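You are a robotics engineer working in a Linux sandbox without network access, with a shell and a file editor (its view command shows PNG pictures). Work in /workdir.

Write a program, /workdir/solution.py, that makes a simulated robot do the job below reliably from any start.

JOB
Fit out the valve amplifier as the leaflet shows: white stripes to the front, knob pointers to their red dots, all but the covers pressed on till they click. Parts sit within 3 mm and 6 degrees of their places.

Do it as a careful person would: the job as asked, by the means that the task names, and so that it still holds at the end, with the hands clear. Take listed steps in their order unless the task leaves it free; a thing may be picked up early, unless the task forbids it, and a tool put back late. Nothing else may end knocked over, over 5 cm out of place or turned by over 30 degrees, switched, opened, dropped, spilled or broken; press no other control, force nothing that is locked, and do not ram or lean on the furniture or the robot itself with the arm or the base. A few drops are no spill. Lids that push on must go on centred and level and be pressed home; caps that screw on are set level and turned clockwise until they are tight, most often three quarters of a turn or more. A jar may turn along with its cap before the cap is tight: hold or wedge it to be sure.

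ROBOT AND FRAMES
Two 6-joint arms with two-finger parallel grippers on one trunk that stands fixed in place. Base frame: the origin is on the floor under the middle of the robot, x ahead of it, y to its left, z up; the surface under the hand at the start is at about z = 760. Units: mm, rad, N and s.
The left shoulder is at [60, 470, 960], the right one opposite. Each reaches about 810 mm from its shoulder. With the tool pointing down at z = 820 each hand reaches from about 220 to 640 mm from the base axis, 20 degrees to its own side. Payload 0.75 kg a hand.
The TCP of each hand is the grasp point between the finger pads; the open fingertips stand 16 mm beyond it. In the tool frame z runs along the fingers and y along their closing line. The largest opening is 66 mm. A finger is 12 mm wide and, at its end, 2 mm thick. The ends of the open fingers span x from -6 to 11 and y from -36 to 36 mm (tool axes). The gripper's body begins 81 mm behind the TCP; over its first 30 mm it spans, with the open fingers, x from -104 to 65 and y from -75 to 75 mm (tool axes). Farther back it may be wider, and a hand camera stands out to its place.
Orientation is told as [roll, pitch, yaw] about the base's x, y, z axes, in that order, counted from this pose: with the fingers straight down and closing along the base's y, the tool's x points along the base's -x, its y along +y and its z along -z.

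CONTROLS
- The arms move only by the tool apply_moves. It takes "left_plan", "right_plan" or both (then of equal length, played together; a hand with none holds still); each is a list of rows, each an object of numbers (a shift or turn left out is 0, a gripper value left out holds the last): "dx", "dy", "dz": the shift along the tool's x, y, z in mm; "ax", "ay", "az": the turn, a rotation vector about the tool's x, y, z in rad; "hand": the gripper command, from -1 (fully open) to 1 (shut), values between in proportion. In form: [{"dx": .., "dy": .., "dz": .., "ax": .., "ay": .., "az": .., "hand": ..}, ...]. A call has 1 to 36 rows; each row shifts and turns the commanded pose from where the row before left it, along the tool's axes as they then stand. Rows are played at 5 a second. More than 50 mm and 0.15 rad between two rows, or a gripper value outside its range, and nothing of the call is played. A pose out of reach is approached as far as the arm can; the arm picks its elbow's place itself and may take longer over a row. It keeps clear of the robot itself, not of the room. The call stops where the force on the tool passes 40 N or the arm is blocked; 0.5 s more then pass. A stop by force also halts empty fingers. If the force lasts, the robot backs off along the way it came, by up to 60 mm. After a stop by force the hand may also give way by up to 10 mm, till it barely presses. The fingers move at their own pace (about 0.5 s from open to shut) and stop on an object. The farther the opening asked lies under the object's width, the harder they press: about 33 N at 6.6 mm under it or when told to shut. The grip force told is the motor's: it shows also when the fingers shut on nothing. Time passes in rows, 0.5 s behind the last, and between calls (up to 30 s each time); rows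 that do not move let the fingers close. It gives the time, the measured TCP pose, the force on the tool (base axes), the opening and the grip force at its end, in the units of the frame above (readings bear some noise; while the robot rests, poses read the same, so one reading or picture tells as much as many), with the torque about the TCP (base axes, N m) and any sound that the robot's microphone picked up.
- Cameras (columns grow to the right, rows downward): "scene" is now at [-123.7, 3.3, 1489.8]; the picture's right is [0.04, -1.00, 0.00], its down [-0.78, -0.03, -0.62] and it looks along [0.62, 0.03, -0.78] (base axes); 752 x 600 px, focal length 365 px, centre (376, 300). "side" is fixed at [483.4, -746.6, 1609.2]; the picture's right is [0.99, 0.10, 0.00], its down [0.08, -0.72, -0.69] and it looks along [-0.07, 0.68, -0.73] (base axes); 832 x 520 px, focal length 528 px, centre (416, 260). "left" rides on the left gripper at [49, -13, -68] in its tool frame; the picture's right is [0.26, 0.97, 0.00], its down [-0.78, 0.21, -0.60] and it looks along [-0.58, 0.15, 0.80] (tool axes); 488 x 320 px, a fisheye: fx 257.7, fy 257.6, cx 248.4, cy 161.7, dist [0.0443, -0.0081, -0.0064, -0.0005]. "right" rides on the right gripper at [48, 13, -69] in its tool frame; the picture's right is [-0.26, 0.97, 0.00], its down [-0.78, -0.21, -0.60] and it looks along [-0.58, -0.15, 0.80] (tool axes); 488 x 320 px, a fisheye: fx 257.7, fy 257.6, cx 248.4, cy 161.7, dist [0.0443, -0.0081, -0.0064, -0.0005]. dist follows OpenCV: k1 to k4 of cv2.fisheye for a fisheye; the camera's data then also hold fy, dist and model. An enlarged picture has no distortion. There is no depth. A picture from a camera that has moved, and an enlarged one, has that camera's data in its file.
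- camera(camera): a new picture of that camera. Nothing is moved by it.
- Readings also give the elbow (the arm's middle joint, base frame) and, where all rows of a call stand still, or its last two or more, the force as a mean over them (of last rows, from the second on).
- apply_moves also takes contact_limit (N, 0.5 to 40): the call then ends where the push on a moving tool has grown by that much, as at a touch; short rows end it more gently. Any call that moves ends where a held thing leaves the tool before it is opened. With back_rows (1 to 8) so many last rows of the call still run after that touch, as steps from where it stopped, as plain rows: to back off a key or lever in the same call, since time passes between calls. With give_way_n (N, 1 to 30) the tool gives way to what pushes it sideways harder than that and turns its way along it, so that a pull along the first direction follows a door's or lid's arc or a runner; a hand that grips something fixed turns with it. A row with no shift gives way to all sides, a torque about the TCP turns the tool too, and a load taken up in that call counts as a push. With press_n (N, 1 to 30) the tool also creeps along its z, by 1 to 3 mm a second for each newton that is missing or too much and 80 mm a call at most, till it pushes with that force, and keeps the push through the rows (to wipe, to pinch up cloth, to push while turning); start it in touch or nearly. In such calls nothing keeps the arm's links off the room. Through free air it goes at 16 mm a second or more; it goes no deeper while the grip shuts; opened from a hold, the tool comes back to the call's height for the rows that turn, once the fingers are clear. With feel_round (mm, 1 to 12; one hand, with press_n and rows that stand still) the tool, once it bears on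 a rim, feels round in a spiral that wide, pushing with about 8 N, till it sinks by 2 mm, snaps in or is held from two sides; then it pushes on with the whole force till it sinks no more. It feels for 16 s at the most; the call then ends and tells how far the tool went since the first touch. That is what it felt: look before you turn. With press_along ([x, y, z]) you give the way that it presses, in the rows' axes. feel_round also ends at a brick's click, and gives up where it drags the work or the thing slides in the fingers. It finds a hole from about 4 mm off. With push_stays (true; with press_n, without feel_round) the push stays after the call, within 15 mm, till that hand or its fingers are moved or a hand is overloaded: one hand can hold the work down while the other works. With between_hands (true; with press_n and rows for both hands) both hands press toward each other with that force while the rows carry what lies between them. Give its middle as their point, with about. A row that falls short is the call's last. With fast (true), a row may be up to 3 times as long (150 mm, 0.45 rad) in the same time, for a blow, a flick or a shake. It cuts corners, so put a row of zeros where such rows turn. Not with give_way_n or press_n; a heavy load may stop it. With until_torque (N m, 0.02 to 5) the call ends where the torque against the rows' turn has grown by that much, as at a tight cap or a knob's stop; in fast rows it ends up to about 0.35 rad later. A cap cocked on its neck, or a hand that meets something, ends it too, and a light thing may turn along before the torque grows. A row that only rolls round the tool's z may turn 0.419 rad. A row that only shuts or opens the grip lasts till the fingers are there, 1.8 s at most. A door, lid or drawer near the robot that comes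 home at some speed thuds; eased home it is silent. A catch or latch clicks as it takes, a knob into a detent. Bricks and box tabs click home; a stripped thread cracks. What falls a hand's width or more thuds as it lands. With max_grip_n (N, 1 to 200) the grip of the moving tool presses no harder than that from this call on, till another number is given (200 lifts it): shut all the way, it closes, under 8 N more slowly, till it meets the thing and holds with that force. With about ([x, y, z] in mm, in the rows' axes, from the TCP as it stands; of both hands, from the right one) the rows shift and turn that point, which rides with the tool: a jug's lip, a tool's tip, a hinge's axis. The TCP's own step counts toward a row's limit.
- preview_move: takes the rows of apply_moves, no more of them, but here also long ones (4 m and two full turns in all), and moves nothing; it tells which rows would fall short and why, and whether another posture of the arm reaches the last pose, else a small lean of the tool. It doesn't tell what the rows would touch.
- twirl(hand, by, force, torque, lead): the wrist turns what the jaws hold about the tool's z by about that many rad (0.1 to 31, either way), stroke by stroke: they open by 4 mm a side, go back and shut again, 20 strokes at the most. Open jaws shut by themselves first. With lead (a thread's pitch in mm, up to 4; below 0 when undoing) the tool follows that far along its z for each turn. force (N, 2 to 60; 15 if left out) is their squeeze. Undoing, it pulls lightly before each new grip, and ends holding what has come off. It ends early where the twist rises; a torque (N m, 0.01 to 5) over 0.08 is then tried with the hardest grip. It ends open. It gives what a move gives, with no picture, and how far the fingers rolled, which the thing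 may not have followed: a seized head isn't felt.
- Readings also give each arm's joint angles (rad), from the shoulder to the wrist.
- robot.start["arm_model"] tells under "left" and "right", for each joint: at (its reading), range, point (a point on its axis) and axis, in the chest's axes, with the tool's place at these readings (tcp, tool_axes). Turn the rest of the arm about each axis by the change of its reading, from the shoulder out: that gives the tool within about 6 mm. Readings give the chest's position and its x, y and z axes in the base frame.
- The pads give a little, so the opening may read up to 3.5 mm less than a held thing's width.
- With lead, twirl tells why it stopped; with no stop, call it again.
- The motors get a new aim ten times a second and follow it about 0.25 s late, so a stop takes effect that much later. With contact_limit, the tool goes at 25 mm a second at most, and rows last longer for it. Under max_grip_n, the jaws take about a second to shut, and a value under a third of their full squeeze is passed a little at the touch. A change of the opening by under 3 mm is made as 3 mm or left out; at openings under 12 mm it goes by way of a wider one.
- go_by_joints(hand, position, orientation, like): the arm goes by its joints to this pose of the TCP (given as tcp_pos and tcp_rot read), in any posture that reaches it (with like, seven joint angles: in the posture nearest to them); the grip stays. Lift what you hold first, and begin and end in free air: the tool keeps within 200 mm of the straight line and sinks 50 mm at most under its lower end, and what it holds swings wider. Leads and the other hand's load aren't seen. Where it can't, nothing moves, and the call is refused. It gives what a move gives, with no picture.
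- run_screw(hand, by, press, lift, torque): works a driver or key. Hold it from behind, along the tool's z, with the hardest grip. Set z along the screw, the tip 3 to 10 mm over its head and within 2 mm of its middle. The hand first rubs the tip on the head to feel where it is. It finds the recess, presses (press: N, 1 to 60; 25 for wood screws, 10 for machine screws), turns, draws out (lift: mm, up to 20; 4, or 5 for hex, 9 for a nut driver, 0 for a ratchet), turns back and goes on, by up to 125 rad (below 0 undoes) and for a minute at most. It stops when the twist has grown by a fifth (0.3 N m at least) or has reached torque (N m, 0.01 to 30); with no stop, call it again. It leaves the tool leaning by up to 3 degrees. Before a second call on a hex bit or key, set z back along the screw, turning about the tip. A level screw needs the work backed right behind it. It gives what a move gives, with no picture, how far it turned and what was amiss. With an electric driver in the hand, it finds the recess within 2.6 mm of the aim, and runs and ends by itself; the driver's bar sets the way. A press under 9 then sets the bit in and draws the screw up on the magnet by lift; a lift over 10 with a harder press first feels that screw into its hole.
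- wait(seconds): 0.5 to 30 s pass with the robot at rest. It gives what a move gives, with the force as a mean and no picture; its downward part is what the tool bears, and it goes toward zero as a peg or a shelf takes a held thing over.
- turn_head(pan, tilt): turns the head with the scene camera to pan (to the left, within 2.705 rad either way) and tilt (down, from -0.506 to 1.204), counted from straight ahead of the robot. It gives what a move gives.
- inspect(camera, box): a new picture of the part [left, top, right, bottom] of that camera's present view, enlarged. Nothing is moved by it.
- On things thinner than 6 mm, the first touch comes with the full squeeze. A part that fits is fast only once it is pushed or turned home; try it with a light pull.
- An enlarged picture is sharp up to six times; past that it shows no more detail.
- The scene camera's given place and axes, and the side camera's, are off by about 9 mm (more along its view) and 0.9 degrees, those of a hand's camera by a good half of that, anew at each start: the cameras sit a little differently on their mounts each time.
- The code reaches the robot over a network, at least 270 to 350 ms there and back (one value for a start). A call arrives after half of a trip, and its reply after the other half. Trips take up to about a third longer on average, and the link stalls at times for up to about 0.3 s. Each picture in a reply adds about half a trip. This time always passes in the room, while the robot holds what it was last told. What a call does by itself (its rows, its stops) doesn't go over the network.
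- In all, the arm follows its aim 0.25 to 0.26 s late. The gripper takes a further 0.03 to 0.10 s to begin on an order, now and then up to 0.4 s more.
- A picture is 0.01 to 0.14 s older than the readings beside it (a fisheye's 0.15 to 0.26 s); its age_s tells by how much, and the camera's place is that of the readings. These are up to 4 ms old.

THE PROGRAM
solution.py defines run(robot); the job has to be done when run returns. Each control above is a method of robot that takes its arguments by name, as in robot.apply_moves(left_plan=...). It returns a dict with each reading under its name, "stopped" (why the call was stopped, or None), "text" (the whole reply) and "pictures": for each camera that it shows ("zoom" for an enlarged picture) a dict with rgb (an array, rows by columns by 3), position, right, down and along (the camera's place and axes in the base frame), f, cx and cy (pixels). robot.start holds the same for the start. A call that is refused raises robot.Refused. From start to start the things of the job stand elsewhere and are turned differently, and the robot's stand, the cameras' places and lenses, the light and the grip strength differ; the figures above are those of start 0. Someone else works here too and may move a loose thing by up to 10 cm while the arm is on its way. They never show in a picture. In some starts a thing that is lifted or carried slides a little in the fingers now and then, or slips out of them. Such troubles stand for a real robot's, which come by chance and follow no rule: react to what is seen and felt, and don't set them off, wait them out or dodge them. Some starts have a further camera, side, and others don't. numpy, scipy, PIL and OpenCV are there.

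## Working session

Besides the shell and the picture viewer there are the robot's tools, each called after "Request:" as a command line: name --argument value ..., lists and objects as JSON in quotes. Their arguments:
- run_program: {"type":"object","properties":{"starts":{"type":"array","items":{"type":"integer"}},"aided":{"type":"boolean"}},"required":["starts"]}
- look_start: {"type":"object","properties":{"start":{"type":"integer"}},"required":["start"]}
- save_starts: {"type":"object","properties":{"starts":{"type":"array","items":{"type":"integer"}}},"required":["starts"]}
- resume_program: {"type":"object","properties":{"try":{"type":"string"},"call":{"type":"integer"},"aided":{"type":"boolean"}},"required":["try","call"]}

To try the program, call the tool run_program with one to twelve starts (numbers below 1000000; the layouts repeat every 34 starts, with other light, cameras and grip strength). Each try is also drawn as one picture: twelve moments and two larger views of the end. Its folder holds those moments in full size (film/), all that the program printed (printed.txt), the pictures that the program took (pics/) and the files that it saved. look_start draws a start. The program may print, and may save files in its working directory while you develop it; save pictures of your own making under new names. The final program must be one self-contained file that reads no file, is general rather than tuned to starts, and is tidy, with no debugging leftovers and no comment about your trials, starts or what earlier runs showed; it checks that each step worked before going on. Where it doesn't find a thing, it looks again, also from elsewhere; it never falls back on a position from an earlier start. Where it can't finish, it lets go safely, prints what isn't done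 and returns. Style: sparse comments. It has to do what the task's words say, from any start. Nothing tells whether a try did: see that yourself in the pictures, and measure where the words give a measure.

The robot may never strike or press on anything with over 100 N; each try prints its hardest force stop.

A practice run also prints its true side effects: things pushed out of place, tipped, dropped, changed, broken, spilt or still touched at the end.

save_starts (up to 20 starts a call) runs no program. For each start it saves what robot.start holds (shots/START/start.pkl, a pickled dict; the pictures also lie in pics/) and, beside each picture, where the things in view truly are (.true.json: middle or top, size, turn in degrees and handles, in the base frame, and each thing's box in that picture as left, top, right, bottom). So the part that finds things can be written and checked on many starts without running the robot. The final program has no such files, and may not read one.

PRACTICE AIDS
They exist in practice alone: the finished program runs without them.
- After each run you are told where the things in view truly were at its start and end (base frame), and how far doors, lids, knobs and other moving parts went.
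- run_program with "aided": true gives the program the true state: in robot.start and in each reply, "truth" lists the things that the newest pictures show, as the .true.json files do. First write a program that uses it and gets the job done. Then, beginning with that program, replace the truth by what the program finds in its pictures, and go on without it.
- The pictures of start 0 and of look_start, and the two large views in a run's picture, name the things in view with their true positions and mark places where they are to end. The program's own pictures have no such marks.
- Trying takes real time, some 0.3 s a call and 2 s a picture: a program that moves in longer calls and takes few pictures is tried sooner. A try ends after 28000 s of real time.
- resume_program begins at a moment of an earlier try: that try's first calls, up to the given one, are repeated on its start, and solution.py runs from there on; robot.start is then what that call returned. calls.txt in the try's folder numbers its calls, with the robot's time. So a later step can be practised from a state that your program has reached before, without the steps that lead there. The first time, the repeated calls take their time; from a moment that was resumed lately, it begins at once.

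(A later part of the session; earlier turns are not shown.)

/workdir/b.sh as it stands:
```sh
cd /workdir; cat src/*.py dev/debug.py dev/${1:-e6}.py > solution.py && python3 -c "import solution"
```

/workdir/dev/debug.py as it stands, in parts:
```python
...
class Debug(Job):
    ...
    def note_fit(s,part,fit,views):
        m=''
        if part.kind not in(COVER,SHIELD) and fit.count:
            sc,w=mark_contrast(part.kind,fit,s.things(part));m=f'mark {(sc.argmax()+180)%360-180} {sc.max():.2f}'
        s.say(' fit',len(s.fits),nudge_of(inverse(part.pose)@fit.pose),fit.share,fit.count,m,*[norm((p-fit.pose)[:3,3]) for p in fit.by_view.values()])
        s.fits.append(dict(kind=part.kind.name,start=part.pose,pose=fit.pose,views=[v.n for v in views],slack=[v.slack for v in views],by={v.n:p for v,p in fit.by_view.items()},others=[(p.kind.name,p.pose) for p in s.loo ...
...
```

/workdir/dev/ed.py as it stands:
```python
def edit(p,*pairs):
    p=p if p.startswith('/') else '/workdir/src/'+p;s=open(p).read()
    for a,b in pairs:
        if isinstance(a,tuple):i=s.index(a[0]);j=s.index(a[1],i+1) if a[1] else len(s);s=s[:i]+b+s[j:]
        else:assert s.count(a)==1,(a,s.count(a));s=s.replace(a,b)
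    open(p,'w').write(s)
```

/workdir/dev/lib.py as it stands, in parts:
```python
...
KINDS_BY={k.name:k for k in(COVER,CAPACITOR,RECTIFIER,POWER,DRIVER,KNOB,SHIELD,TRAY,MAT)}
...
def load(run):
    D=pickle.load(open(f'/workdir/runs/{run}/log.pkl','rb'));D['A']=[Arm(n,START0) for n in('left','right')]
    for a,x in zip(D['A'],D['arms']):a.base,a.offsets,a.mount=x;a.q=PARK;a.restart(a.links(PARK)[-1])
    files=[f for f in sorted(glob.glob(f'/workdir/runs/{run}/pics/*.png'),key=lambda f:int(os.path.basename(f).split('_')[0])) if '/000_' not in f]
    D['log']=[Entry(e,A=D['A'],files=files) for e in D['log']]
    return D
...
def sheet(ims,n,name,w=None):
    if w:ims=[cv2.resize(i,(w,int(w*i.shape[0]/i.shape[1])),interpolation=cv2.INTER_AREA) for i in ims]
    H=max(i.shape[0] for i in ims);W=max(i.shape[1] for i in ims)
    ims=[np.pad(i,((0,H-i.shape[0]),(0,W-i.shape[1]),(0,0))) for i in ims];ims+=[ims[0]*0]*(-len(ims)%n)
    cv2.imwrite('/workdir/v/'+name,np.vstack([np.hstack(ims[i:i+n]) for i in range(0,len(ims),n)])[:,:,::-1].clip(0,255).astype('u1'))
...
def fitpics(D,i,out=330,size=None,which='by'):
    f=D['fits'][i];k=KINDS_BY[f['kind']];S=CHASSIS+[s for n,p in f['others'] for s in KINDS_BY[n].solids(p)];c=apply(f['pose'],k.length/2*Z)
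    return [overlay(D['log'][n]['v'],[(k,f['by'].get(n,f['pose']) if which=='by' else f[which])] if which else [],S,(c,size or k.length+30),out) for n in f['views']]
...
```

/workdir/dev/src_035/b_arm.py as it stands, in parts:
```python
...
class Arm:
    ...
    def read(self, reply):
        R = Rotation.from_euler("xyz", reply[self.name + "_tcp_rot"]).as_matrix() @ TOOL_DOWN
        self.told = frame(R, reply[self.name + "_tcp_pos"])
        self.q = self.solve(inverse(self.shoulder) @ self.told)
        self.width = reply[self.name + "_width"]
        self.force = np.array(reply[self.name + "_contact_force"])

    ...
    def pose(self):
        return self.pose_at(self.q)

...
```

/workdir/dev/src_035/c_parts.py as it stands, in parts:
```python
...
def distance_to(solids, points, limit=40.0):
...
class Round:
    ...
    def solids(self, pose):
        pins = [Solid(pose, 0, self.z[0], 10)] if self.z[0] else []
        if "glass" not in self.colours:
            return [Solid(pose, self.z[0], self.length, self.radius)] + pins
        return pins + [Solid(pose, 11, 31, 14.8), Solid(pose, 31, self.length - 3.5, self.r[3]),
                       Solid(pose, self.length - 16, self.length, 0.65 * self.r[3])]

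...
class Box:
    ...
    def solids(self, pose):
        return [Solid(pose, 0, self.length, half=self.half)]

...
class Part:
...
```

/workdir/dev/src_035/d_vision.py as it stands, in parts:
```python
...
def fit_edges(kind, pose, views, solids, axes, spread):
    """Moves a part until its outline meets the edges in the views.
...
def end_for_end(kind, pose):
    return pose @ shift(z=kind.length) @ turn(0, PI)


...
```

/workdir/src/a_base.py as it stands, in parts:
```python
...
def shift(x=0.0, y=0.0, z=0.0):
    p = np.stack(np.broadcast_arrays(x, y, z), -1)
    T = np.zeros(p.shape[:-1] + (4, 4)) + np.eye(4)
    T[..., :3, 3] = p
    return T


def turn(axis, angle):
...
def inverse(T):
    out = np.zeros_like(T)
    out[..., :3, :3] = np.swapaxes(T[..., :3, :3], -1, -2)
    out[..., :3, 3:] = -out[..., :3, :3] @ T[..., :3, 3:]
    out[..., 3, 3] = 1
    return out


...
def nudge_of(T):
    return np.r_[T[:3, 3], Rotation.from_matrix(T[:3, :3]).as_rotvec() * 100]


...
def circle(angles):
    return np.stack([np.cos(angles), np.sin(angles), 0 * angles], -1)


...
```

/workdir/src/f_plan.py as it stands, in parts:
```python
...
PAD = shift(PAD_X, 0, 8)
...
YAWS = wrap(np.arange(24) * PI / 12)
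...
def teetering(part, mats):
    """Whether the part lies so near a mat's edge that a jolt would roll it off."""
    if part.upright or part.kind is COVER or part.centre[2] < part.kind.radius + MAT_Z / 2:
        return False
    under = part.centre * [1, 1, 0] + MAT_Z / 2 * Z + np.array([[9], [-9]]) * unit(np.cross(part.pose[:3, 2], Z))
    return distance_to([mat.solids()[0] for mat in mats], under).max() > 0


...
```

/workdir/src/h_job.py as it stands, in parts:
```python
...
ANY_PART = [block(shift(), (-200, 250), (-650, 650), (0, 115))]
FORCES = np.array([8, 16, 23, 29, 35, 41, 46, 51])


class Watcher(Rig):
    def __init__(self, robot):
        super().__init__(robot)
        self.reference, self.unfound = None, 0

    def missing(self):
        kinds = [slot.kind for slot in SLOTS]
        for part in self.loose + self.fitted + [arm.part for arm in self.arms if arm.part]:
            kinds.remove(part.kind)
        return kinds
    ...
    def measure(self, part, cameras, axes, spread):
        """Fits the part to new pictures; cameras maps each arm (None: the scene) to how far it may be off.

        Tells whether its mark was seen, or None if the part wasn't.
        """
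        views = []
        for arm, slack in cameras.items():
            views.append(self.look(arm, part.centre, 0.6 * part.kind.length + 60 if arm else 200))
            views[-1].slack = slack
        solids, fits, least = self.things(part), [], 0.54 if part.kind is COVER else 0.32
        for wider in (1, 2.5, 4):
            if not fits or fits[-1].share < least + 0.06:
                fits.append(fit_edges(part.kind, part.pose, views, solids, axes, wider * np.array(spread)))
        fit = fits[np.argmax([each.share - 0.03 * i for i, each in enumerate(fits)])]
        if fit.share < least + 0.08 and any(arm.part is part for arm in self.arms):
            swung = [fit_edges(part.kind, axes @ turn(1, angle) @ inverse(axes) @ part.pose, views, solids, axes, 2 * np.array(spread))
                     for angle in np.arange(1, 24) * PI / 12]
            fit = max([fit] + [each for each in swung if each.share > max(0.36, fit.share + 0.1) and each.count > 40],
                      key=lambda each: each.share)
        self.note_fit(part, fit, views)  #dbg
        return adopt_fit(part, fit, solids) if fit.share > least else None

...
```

View /workdir/runs/039_start2047/film.png

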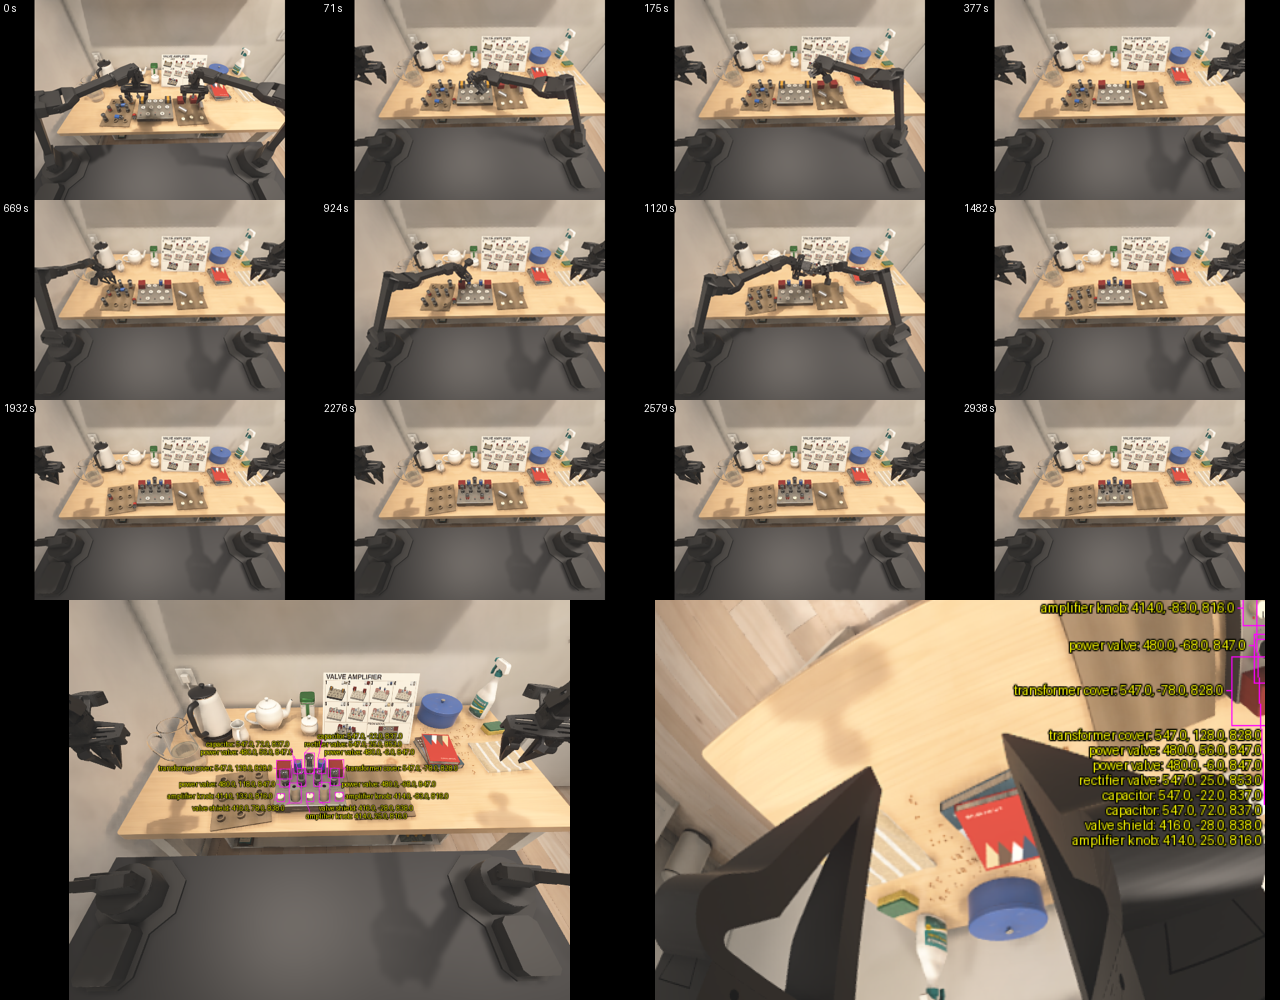

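```bash
cd /workdir && awk -F'[[|]' '$2>=325 && $2<=530' runs/039_start2042/notes.txt | cut -c1-150; echo ======; awk -F'[[|]' '$2>=990 && $2<=1580' runs/039_start2047/notes.txt | grep -vE "press|settled" | cut -c1-170
```

```text
[330|59] TRACE [ 34. -352. 15.] missing last transformer cover [ 39.3 -348.7 33. ] 0.59
[330|59] PLAN transformer cover [ 39.3 -348.7 33. ] up True right 10.14 h33/t45 h34/t30
[341|59] fit 1 [ 0.4 0.3 0. -0.1 0.3 -0.1] 0.88 179 0.0 1.47
[348|59] pick pick [-0.8 0.6 -0.4 -0.2 -0.2 0. ] [-2.3 -0.3 1.5]
[348|59] settled 0 [ 0.6 -0.2 0.9]
[351|59] width 52.9
[354|60] fit 2 [ 0.2 1.2 -3.4 11.8 -0.2 3.3] 0.24 162 0.05 1.14
[354|60] SETBACK transformer cover the part is not where the hand took it
[354|60] PLAN transformer cover [ 42.5 -347.8 63.2] up True right 9.25 h33/t45 h34/t30
[374|62] fit 3 [ 0.8 0.3 -6.3 8.5 2.2 5. ] 0.27 304 0.01 0.72 1.14
[374|62] SETBACK transformer cover the part is not where the hand took it
[374|62] ASIDE transformer cover [ 81.1 -332.3 8.3] 0
[388|63] fit 4 [-0. -1.6 -2.3 2.1 3. 4. ] 0.23 246 0.04 0.76
[388|64] ASIDE transformer cover [ 81.1 -332.3 8.3] 0
[395|64] TEXT appl stopped in row 7 (right hand): the force on the tool changed by as much as was asked; the commanded pose now l
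[396|64] down [-4.5 1.1 19.5 -1.4 2.1 -0.6] [-0.4 -0.8 3.6]
[407|65] STILL? transformer cover [ 85.1 -333.7 51.9] 0.15 158 1.98
[446|66] TRACE [ 26. -352. 15.] missing transformer cover last driver valve [ 7.6 362.1 39.5] 0.34
[486|69] TRACE [ 130. -344. 15.] missing last transformer cover [ 84.2 -331.3 32.8] 0.57
[486|69] PLAN transformer cover [ 84.2 -331.3 32.8] up True right 10.14 h33/t45 h34/t30
[496|69] fit 5 [-0.3 0.2 0.3 0.2 0.3 -0.3] 0.83 233 0.0 0.59
[503|69] pick pick [ 0.4 0.8 0.7 -0.6 -0.4 0.2] [-8.2 1. 2.4]
[503|69] settled 0 [-0.8 0.2 -0.8]
[506|69] width 52.9
[509|70] fit 6 [-0.2 0. 0.1 0. -0.4 -0.2] 0.79 250 0.01 0.49
[509|70] PLAN transformer cover [ 83.6 -331.2 60.7] up True right 9.24 h31/t45 h34/t30
[524|70] fit 7 [-0.3 -0.4 -1.5 -1.8 0.6 -0.2] 0.81 317 0.01 1.11 1.17
======
[998|91] wobble 2 [-2.2 -1.4 4.4] 34.1
[998|91] tray 0.39 400 [ 6.6 7. 1.6 -0.6 0.3 -13.5] 1.99 [ 7.6 -6.6 -2.9]
[1009|91] wobble 3 [-0.9 2.3 13.2] 33.8
[1009|92] tray 0.33 462 [ -8.9 -11.8 5. 0.3 -0. 17.7] 4.78 [ 2.4 -0.4 -3.3]
[1020|92] wobble 4 [-0. 0. 13.1] 33.8
[1020|92] tray 0.44 379 [-1.7 2. 3.9 0.3 2.7 -4.1] 1.59 [ 7.4 -5. 0. ]
[1034|92] wobble 5 [-0.2 -0.4 23.5] 33.5
[1034|93] tray 0.46 390 [-2.1 0.9 4.3 0.2 2.7 0.8] 1.84 [-8.2 3.7 -1. ]
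[1039|93] fit 32 [-3.3 2.3 -8. 3.6 6.7 -0. ] 0.69 207 mark 0 0.00 0.07 1.16
[1052|94] fit 33 [-0.3 -0.1 0.2 -0.2 -0.1 -0. ] 0.67 241 mark 16 0.79 0.0 0.74
[1052|94] PLAN rectifier valve [ 45. -17.8 172.9] lying True left 11.75 h70/t19 h50/t150 h63/t30
[1065|94] fit 34 [ 0. -0.7 -0.7 -0.2 -0. -0. ] 0.67 353 mark -1 0.87 0.02 0.53 0.1
[1074|94] meet [-0.1 -0.5 -0.2 -0.1 0.5 0.4]
[1076|94] widths 33.5 34.1
[1091|95] fit 35 [ 0.4 0.4 -0.6 0.2 -0. 0. ] 0.67 240 mark 1 0.81 0.02 0.71
[1091|95] PLAN rectifier valve [ 15.5 -156.8 172.6] lying True right 6.65 h50/t150 h63/t30
[1106|95] fit 36 [ 0.2 -0.2 1.1 -0.4 0. -0. ] 0.68 320 mark -1 0.43 0.01 1.04 0.65
[1115|95] meet [-0.6 0.3 -0.8 -0.3 -0.1 -0.3]
[1117|95] widths 34.1 33.8
[1131|95] fit 37 [ 0.2 0.2 0.5 0.1 0.1 -0. ] 0.69 134 mark -45 0.03 0.05 0.99
[1131|95] PLAN rectifier valve [ 9.3 -102.2 230.3] lying True left 1.43 h63/t30
[1143|95] fit 38 [-0.3 0.2 -0. -0. 0.4 0. ] 0.7 148 mark -1 0.83 0.25 0.02
[1161|95] probe 0 [ 1.2 -0.6 -6.5 -0.4 -0.5 -0.2] [-7. 5. -0.2]
[1164|95] down [ 0.8 -0.5 2.5 -0.4 -0.5 -0. ] [-1. 1.5 2.6]
[1172|95] TEXT appl heard: snap
[1189|95] fit 39 [-0.1 -0.1 1.2 -0. 0.1 0. ] 0.73 135 mark 0 0.84 0.01
[1189|95] CHECK rectifier valve True True [0.1 0.1 1.2] 0.82
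[1189|96] STILL? driver valve [-64.2 158.2 15.5] 0.15 102 2.98
[1229|97] TRACE [114. 352. 15.] missing driver valve last power valve [-112.9 255.2 52. ] 0.39
[1273|100] TRACE [-126. 160. 15.] missing driver valve last power valve [-112.9 255.2 52. ] 0.39
[1316|102] TRACE [-158. 288. 15.] missing driver valve last power valve [-112.9 255.2 52. ] 0.39
[1354|103] TRACE [130. 216. 15.] missing driver valve last power valve [-112.9 255.2 52. ] 0.39
[1468|113] SURVEY missing min 0.37 mats [-19.6 271.6 9.9] [ 8.3 -273.2 3. ]
[1512|119] fit 40 [-0.4 -0.4 0.1 -0.1 0.1 -0. ] 0.64 424 mark 176 0.02 0.54 0.66 0.34 0.46 0.33
[1512|119] study 0.54 False 0.0
[1522|122] fit 41 [-0.2 0.2 -0.2 0.4 0.7 0. ] 0.56 146 mark 145 0.12 0.0 0.36
[1529|122] TEXT appl stopped in row 5 (left hand): the force on the tool changed by as much as was asked; the commanded pose now li
[1530|122] pick pick [ -0.5 -1.6 -10.1 0.5 0.5 0.3] [-1.9 1.4 4.9]
[1530|122] width 41.9
[1536|122] SETBACK power valve the grasp failed
[1542|125] PLAN power valve [-20.2 271.3 51.5] up True left 3.27 h65/t45
[1556|126] fit 42 [-1.5 -0.3 0.6 -0.2 0.6 0. ] 0.61 175 mark 1 0.90 0.0 0.85
[1564|126] pick pick [-0. -1.4 -0.5 0.4 -0.5 -0. ] [1.6 0.8 2. ]
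[1570|126] width 26.8
[1573|126] fit 43 [-0.6 -0.8 0.4 -0.3 0.6 -0. ] 0.67 186 mark 2 0.87 0.03 0.69
[1573|126] PLAN power valve [-18.6 273.7 83.7] up True left 2.53 h64/t45
```

```bash
cd /workdir && cat > /tmp/a.py <<'EOF'
exec(open('dev/lib.py').read())
D=load('039_start2042')
ims=fitpics(D,2,300,130,'start')+fitpics(D,4,300,130,'start')
for i in (2,3,4):
    f=D['fits'][i];k=KINDS_BY[f['kind']];S=CHASSIS+[s for n,p in f['others'] for s in KINDS_BY[n].solids(p)]
    V=[D['log'][n]['v'] for n in f['views']]
    for v,s in zip(V,f['slack']):v.slack=s
    axes=D['log'][f['views'][0]]['tools'][1]@PAD
    for dz in (8,16,24):
        g=fit_edges(k,shift(z=-dz)@f['start'],V,S,axes,2*np.array((2,1.2,2,1.5,5,1.5)))
        print(i,dz,round(g.share,2),g.count,(g.pose-f['start'])[:3,3],nudge_of(inverse(axes)@g.pose@inverse(f['start'])@axes))
D=load('039_start2047')
ims+=fitpics(D,41,300,170)+fitpics(D,40,300,170)[1:3]
sheet(ims,4,'a.png')
EOF
python3 /tmp/a.py
```

```text
2 8 0.23 163 [ 0.11  1.22 -3.34] [-0.25 -0.19  3.48 -2.25 11.33 -2.02]
2 16 0.85 178 [ -1.58   8.35 -23.36] [16.04 -0.23 14.72 -0.29 21.85 -6.32]
2 24 0.86 179 [ -1.65   8.34 -23.43] [16.08 -0.28 14.77 -0.22 21.82 -6.3 ]
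3 8 0.31 257 [  7.45  -5.68 -12.12] [ 8.91  0.6  11.48 -2.07  8.78 -4.68]
3 16 0.23 278 [  6.69  -8.24 -19.31] [13.69  5.43 15.37 -1.37  8.61 -4.79]
3 24 0.28 290 [  0.95  -9.7  -23.86] [14.94 12.75 15.59 -1.87  9.04 -5.56]
4 8 0.28 247 [ 0.3   1.59 -9.17] [ 4.7   0.28  7.94 -0.62  2.37 -4.71]
4 16 0.81 238 [  0.83   1.84 -21.25] [13.68  0.01 16.31 -0.32  0.72 -5.69]
4 24 0.82 238 [  0.83   1.85 -21.31] [13.71  0.   16.36 -0.35  0.72 -5.66]
```

View /workdir/v/a.png

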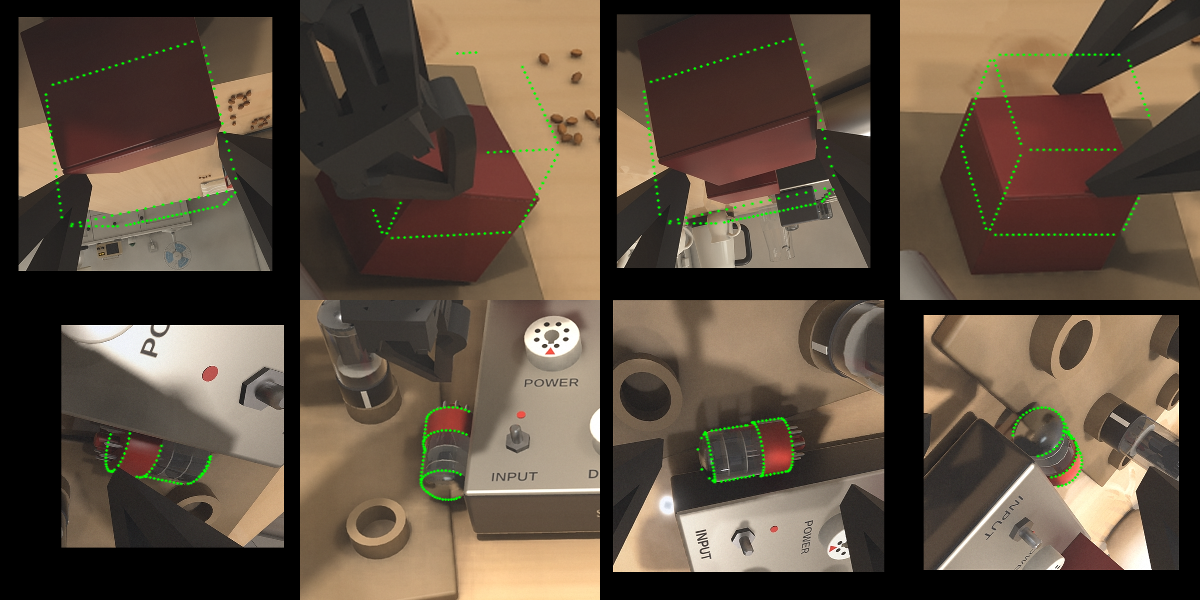

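```bash
cd /workdir && cat > /tmp/e.py <<'EOF'
exec(open('dev/ed.py').read())
edit('h_job.py',
 ("""            swung = [fit_edges(part.kind, axes @ turn(1, angle) @ inverse(axes) @ part.pose, views, solids, axes, 2 * np.array(spread))
                     for angle in np.arange(1, 24) * PI / 12]
            fit = max([fit] + [each for each in swung if each.share > max(0.36, fit.share + 0.1) and each.count > 40],
""", """            slipped = [fit_edges(part.kind, pose, views, solids, axes, 2 * np.array(spread))
                       for pose in axes @ SLIPS @ inverse(axes) @ part.pose]
            fit = max([fit] + [each for each in slipped if each.share > max(0.36, fit.share + 0.1) and each.count > 40],
"""),
 ("""FORCES = np.array([8, 16, 23, 29, 35, 41, 46, 51])
""", """FORCES = np.array([8, 16, 23, 29, 35, 41, 46, 51])
# The ways that a part may swing or slide between the pads.
SLIPS = np.array([turn(1, angle) for angle in YAWS[1:]]
                 + [shift(x, 0, z) for x, z, _ in np.r_[11 * circle(YAWS[::4]), 21 * circle(YAWS[::2])]])
"""))
edit('f_plan.py',
 ("""    return distance_to([mat.solids()[0] for mat in mats], under).max() > 0
""", """    propped = distance_to(CHASSIS, part.centre) < part.kind.radius + 4
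    return not propped and distance_to([mat.solids()[0] for mat in mats], under).max() > 0
"""))
EOF
python3 /tmp/e.py && cat > /tmp/a.py <<'EOF'
exec(open('dev/lib.py').read())
for run in sorted(os.listdir('runs')):
  if run[:3] not in('039','037','035'):continue
  D=load(run)
  for i,f in enumerate(D['fits']):
    e=D['log'][f['views'][0]]
    k=KINDS_BY[f['kind']];least=.54 if k is COVER else .32
    if 'check_hold' not in e['tag']:continue
    l=[l for l in open(f'runs/{run}/notes.txt') if f' fit {i} [' in l][0];sh=float(l.split(']')[2].split()[0])
    if sh>least+.12:continue
    S=CHASSIS+[s for n,p in f['others'] for s in KINDS_BY[n].solids(p)]
    V=[D['log'][n]['v'] for n in f['views']]
    for v,s in zip(V,f['slack']):v.slack=s
    axes=e['tools'][e['cam']=='right']@PAD;t=time.time()
    G=[fit_edges(k,p,V,S,axes,2*np.array((2,1.2,2,1.5,5,1.5))) for p in axes@SLIPS@inverse(axes)@f['start']]
    j=int(np.argmax([g.share*(g.count>40) for g in G]));g=G[j]
    print(run,i,k.name,sh,'->',j,round(g.share,2),g.count,nudge_of(inverse(axes)@g.pose@inverse(f['start'])@axes).round(0),round(time.time()-t,1))
EOF
python3 /tmp/a.py; sh b.sh
```

```text
037_start1022 51 power valve 0.43 -> 32 0.74 183 [-2. -0. 10.  0.  0.  0.] 1.2
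037_start1022 53 power valve 0.42 -> 25 0.69 199 [-0. -0.  8. -1. -0. -0.] 1.2
039_start2042 2 transformer cover 0.24 -> 31 0.86 179 [16. -0. 15. -0. 22. -6.] 1.3
039_start2042 4 transformer cover 0.23 -> 30 0.82 238 [14.  0. 16. -0.  1. -6.] 1.4
039_start2046 86 valve shield 0.42 -> 9 0.79 137 [ -7.   0.   9.   7. 282.   1.] 1.3
```

```bash
cd /workdir && grep -n -B9 -A16 ' fit 86 \[' runs/039_start2046/notes.txt | cut -c1-140 | grep -v press; cat > /tmp/a.py <<'EOF'
exec(open('dev/lib.py').read())
from collections import defaultdict
H=defaultdict(list)
for run in sorted(os.listdir('runs')):
  if run[:3] not in('039','037','035','038'):continue
  D=load(run);L={int(l.split()[2]):l for l in open(f'runs/{run}/notes.txt') if '] fit ' in l}
  for i,f in enumerate(D['fits']):
    e=D['log'][f['views'][0]]
    k=KINDS_BY[f['kind']];least=.54 if k is COVER else .32
    if 'check_hold' not in e['tag'] or i not in L:continue
    sh=float(L[i].split(']')[2].split()[0]);H[k.name].append(sh)
    if sh>least+.2:continue
    S=CHASSIS+[s for n,p in f['others'] for s in KINDS_BY[n].solids(p)]
    V=[D['log'][n]['v'] for n in f['views']]
    for v,s in zip(V,f['slack']):v.slack=s
    axes=e['tools'][e['cam']=='right']@PAD;t=time.time()
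    G=[fit_edges(k,p,V,S,axes,2*np.array((2,1.2,2,1.5,5,1.5))) for p in axes@SLIPS@inverse(axes)@f['start']]
    j=int(np.argmax([g.share*(g.count>40) for g in G]));g=G[j]
    if g.share>sh+.04:print(run,i,k.name,sh,'->',j,round(g.share,2),g.count,nudge_of(inverse(axes)@g.pose@inverse(f['start'])@axes).round(0))
for k,v in H.items():print(k,len(v),np.percentile(v,[1,3,10,50,90]))
EOF
python3 /tmp/a.py
```

```text
333-[1937|126] fit 83 [ 0.1 0.1 0.4 0. -0. 0. ] 0.8 48 mark 0 0.98 0.01
334-[1937|126] CHECK amplifier knob True True [0.1 0.1 0.4] 0.62
335-[1969|128] fit 84 [-0.4 -3. 0.3 0.2 0.4 -0. ] 0.74 729 0.37 0.37 0.23 0.29 0.14
336-[1969|128] study 0.53 True 17.27
337-[1969|129] PLAN valve shield [ -3.6 -265.1 27.3] lying True right 5.9 h28/t90 h56/t0
338-[1980|129] fit 85 [ 0.7 0.1 0.4 -0.4 -1.3 -0. ] 0.65 291 0.0 0.29
339-[1987|129] pick pick [ 1.6 -0.6 1.1 0.6 0.2 0.3] [-0.1 -1.3 2.9]
340-[1990|129] settled 1 [ 0.3 -0.3 0.4]
341-[1993|129] width 35.0
342:[1996|130] fit 86 [ 9.3 3.7 -8.2 -1.9 -26.2 -0.6] 0.42 194 0.12 1.87
343-[1996|131] PLAN valve shield [ -12.7 -266.5 56.7] lying True right 14.37 h37/t75 h28/t165 h56/t30
344-[2014|131] fit 87 [ 14.8 -5.3 0.3 -3.9 -11.1 -0.9] 0.47 240 0.0 1.14 0.77
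345-[2022|131] meet [ 1. -1.4 0.4 0.1 0.3 -0.1]
346-[2027|131] settled 1 [-0. 0.3 -0.8]
347-[2030|131] widths 32.8 36.1
348-[2041|131] fit 88 [-1.3 -0.1 0.9 1.6 3.3 0. ] 0.81 181 0.05 0.39
349-[2041|131] PLAN valve shield [ 5.8 -148.4 178.8] lying True left 6.32 h26/t164 h56/t30
350-[2068|133] fit 89 [ 0.6 0.4 0.6 0.5 -1.8 0. ] 0.81 322 0.01 0.57 0.37
351-[2076|133] meet [ 0.1 -0.5 0.4 0.4 0.1 0.7]
352-[2076|133] settled 0 [ 0.5 0.4 -0.1]
353-[2079|133] widths 35.8 35.8
354-[2091|133] fit 90 [ 0. 0. 0.1 -0. 0.1 -0. ] 0.81 220 0.02 0.33
355-[2091|133] PLAN valve shield [ 62.4 27.2 229.9] lying True right 1.24 h56/t30
356-[2103|134] fit 91 [-0.4 0. 0.2 0.2 0.4 0. ] 0.84 154 0.19 0.02
357-[2117|134] settled 3 [-0.3 0.1 -0. ]
358-[2120|134] probe 0 [ 0.9 0.5 -6.1 0.2 -0.3 -0.2] [-0.3 1.7 1.9]
035_start361 50 power valve 0.52 -> 11 0.59 106 [   4.   -1.   -5.    3. -311.   -6.]
035_start369 86 power valve 0.49 -> 23 0.55 181 [ 0. -0. -0.  0.  3. -0.]
037_start1022 50 power valve 0.45 -> 34 0.65 168 [-9. -0.  9.  5.  5.  1.]
037_start1022 51 power valve 0.43 -> 32 0.74 183 [-2. -0. 10.  0.  0.  0.]
037_start1022 52 power valve 0.45 -> 23 0.73 183 [-1. -0.  9.  0.  1.  0.]
037_start1022 53 power valve 0.42 -> 25 0.69 199 [-0. -0.  8. -1. -0. -0.]
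038_start1027 60 rectifier valve 0.51 -> 24 0.63 166 [ -1.  -1.   8.   2. -14.   1.]
038_start1036 14 capacitor 0.51 -> 28 0.61 182 [ 1.  0. -2. -1.  1. -1.]
039_start2042 2 transformer cover 0.24 -> 31 0.86 179 [16. -0. 15. -0. 22. -6.]
039_start2042 4 transformer cover 0.23 -> 30 0.82 238 [14.  0. 16. -0.  1. -6.]
039_start2046 86 valve shield 0.42 -> 9 0.79 137 [ -7.   0.   9.   7. 282.   1.]
valve shield 148 [0.53 0.56 0.64 0.74 0.84]
transformer cover 201 [0.63 0.76 0.78 0.84 0.88]
capacitor 317 [0.53 0.6  0.64 0.74 0.83]
rectifier valve 79 [0.53 0.56 0.59 0.66 0.7 ]
power valve 402 [0.49 0.52 0.55 0.63 0.69]
driver valve 115 [0.5  0.5  0.56 0.68 0.72]
amplifier knob 177 [0.62 0.65 0.68 0.77 0.86]
```

```bash
cd /workdir && cat > /tmp/e.py <<'EOF'
exec(open('dev/ed.py').read())
edit('h_job.py',
 (("        if fit.share < least + 0.08 and any(", "        self.note_fit(part, fit, views)  #dbg\n        return adopt"),
  """        if fit.share < least + 0.24 and any(arm.part is part for arm in self.arms):
            slipped = fit_slipped(part, views, solids, axes)
            fit = slipped if slip_merit(part, slipped) > max(0.34, fit.share + 0.06) else fit
"""),
 ("""# The ways that a part may swing or slide between the pads.
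SLIPS = np.array([turn(1, angle) for angle in YAWS[1:]]
                 + [shift(x, 0, z) for x, z, _ in np.r_[11 * circle(YAWS[::4]), 21 * circle(YAWS[::2])]])
""", ""),
 ("""class Watcher(Rig):
""", '''def slip_merit(part, fit):
    return fit.share * (fit.count > 40) - 0.04 * (1 - fit.pose[:3, 2] @ part.pose[:3, 2])


def fit_slipped(part, views, solids, pad):
    """Fits a held part that may have swung or slid between the pads."""
    def refit(pose):
        return fit_edges(part.kind, pose, views, solids, pad, (4, 2.4, 4, 3, 10, 3))

    slides = np.r_[11 * circle(YAWS[::4]), 21 * circle(YAWS[::2])]
    slips = np.r_[turn(1, YAWS), shift(slides[:, 0], 0, slides[:, 1])]
    merit = partial(slip_merit, part)
    poses = [fit.pose for fit in sorted(map(refit, pad @ slips @ inverse(pad) @ part.pose), key=merit)[-5:]]
    poses += [end_for_end(SHIELD, pose) for pose in poses if part.kind is SHIELD]
    return max(map(refit, poses), key=merit)


class Watcher(Rig):
'''))
EOF
cat dev/ed.py; python3 /tmp/e.py && grep -n -A22 "def measure" src/h_job.py | tail -12; cat > /tmp/a.py <<'EOF'
exec(open('dev/lib.py').read())
n=0
for run in sorted(os.listdir('runs')):
  if run[:3] not in('039','037','035','038'):continue
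  D=load(run);L={int(l.split()[2]):l for l in open(f'runs/{run}/notes.txt') if '] fit ' in l}
  for i,f in enumerate(D['fits']):
    e=D['log'][f['views'][0]]
    k=KINDS_BY[f['kind']];least=.54 if k is COVER else .32
    ho='check_hold' not in e['tag'] and 'hand_over' in e['tag']
    if not('check_hold' in e['tag'] or ho) or i not in L:continue
    sh=float(L[i].split(']')[2].split()[0])
    if sh>least+.24:continue
    n+=1
    S=CHASSIS+[s for n_,p in f['others'] for s in KINDS_BY[n_].solids(p)]
    V=[D['log'][n_]['v'] for n_ in f['views']]
    for v,s in zip(V,f['slack']):v.slack=s
    axes=e['tools'][(e['cam']=='right')^ho]@PAD;t=time.time();p=Part(k,f['start'])
    g=fit_slipped(p,V,S,axes)
    if slip_merit(p,g)>sh+.03 or sh<least+.12:print(run,i,'HO' if ho else '',k.name,sh,'->',round(g.share,2),round(slip_merit(p,g),2),g.count,nudge_of(inverse(axes)@g.pose@inverse(f['start'])@axes).round(0),round(g.pose[:3,2]@p.pose[:3,2],2))
print(n)
EOF
python3 /tmp/a.py
```

```text
def edit(p,*pairs):
    p=p if p.startswith('/') else '/workdir/src/'+p;s=open(p).read()
    for a,b in pairs:
        if isinstance(a,tuple):i=s.index(a[0]);j=s.index(a[1],i+1) if a[1] else len(s);s=s[:i]+b+s[j:]
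        else:assert s.count(a)==1,(a,s.count(a));s=s.replace(a,b)
    open(p,'w').write(s)
130-            if not fits or fits[-1].share < least + 0.06:
131-                fits.append(fit_edges(part.kind, part.pose, views, solids, axes, wider * np.array(spread)))
132-        fit = fits[np.argmax([each.share - 0.03 * i for i, each in enumerate(fits)])]
133-        if fit.share < least + 0.24 and any(arm.part is part for arm in self.arms):
134-            slipped = fit_slipped(part, views, solids, axes)
135-            fit = slipped if slip_merit(part, slipped) > max(0.34, fit.share + 0.06) else fit
136-        self.note_fit(part, fit, views)  #dbg
137-        return adopt_fit(part, fit, solids) if fit.share > least else None
138-
139-    def holding(self, arm, kind):
140-        return abs(arm.width + 1.5 - 2 * kind.radius) < 3.5 or kind is RECTIFIER and 26 < arm.width < 36
141-
035_start369 86  power valve 0.49 -> 0.56 0.56 187 [-0.  0. -0. -0.  3. -0.] 1.0
035_start369 87  power valve 0.52 -> 0.56 0.56 180 [ 1. -0. -1.  0.  4. -0.] 1.0
035_start369 88  power valve 0.54 -> 0.57 0.57 179 [ 1. -0. -0.  0.  8.  0.] 1.0
035_start369 148  power valve 0.52 -> 0.57 0.56 178 [ 0. -0. -0.  0. 16. -0.] 0.99
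035_start369 163  power valve 0.54 -> 0.57 0.57 128 [ 2. -1.  0.  3. -3.  1.] 1.0
037_start1022 50  power valve 0.45 -> 0.66 0.66 167 [-9. -0.  9.  5.  5.  1.] 1.0
037_start1022 51  power valve 0.43 -> 0.74 0.74 183 [-2. -0. 10.  0.  0.  0.] 1.0
037_start1022 52  power valve 0.45 -> 0.73 0.73 183 [-1. -0.  9.  0.  1.  0.] 1.0
037_start1022 53  power valve 0.42 -> 0.69 0.69 200 [-0. -0.  8. -1. -0.  0.] 1.0
037_start1022 54 HO power valve 0.42 -> 0.74 0.74 253 [-1.  1.  8. -0.  1. -0.] 1.0
037_start1022 80  power valve 0.54 -> 0.62 0.62 90 [ 1. -0.  0.  0. -1. -5.] 1.0
037_start136 20  capacitor 0.53 -> 0.59 0.59 174 [-0.  1. -0. -1. -1. -5.] 1.0
038_start1027 60  rectifier valve 0.51 -> 0.63 0.63 166 [ -1.  -1.   8.   2. -14.   1.] 0.99
038_start1030 14  transformer cover 0.63 -> 0.62 0.62 205 [-0. -1. -0. -0. -1. -0.] 1.0
038_start1036 14  capacitor 0.51 -> 0.59 0.59 183 [ 1.  0. -1. -1.  1. -1.] 1.0
038_start1036 17  capacitor 0.55 -> 0.59 0.59 134 [-2.  1.  1.  0. -1.  4.] 1.0
039_start2041 36  power valve 0.53 -> 0.61 0.61 139 [ 1. -0. -0.  5.  3.  1.] 1.0
039_start2042 2  transformer cover 0.24 -> 0.86 0.86 179 [16. -0. 15. -0. 22. -6.] 0.98
039_start2042 3 HO transformer cover 0.27 -> 0.85 0.85 255 [15. -0. 15. -0. 22. -6.] 0.97
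039_start2042 4  transformer cover 0.23 -> 0.82 0.82 237 [14.  0. 16. -0.  1. -6.] 1.0
039_start2046 86  valve shield 0.42 -> 0.78 0.78 141 [  4.  -0.  13. 310.  -8.  52.] 0.95
039_start2046 87 HO valve shield 0.47 -> 0.77 0.77 230 [-5. -5. 14.  2. -5. -2.] 1.0
108
```

```bash
cd /workdir && sh b.sh; rm -rf runs/0[01]*/pics runs/02*/pics
```

```text
(no output)
```

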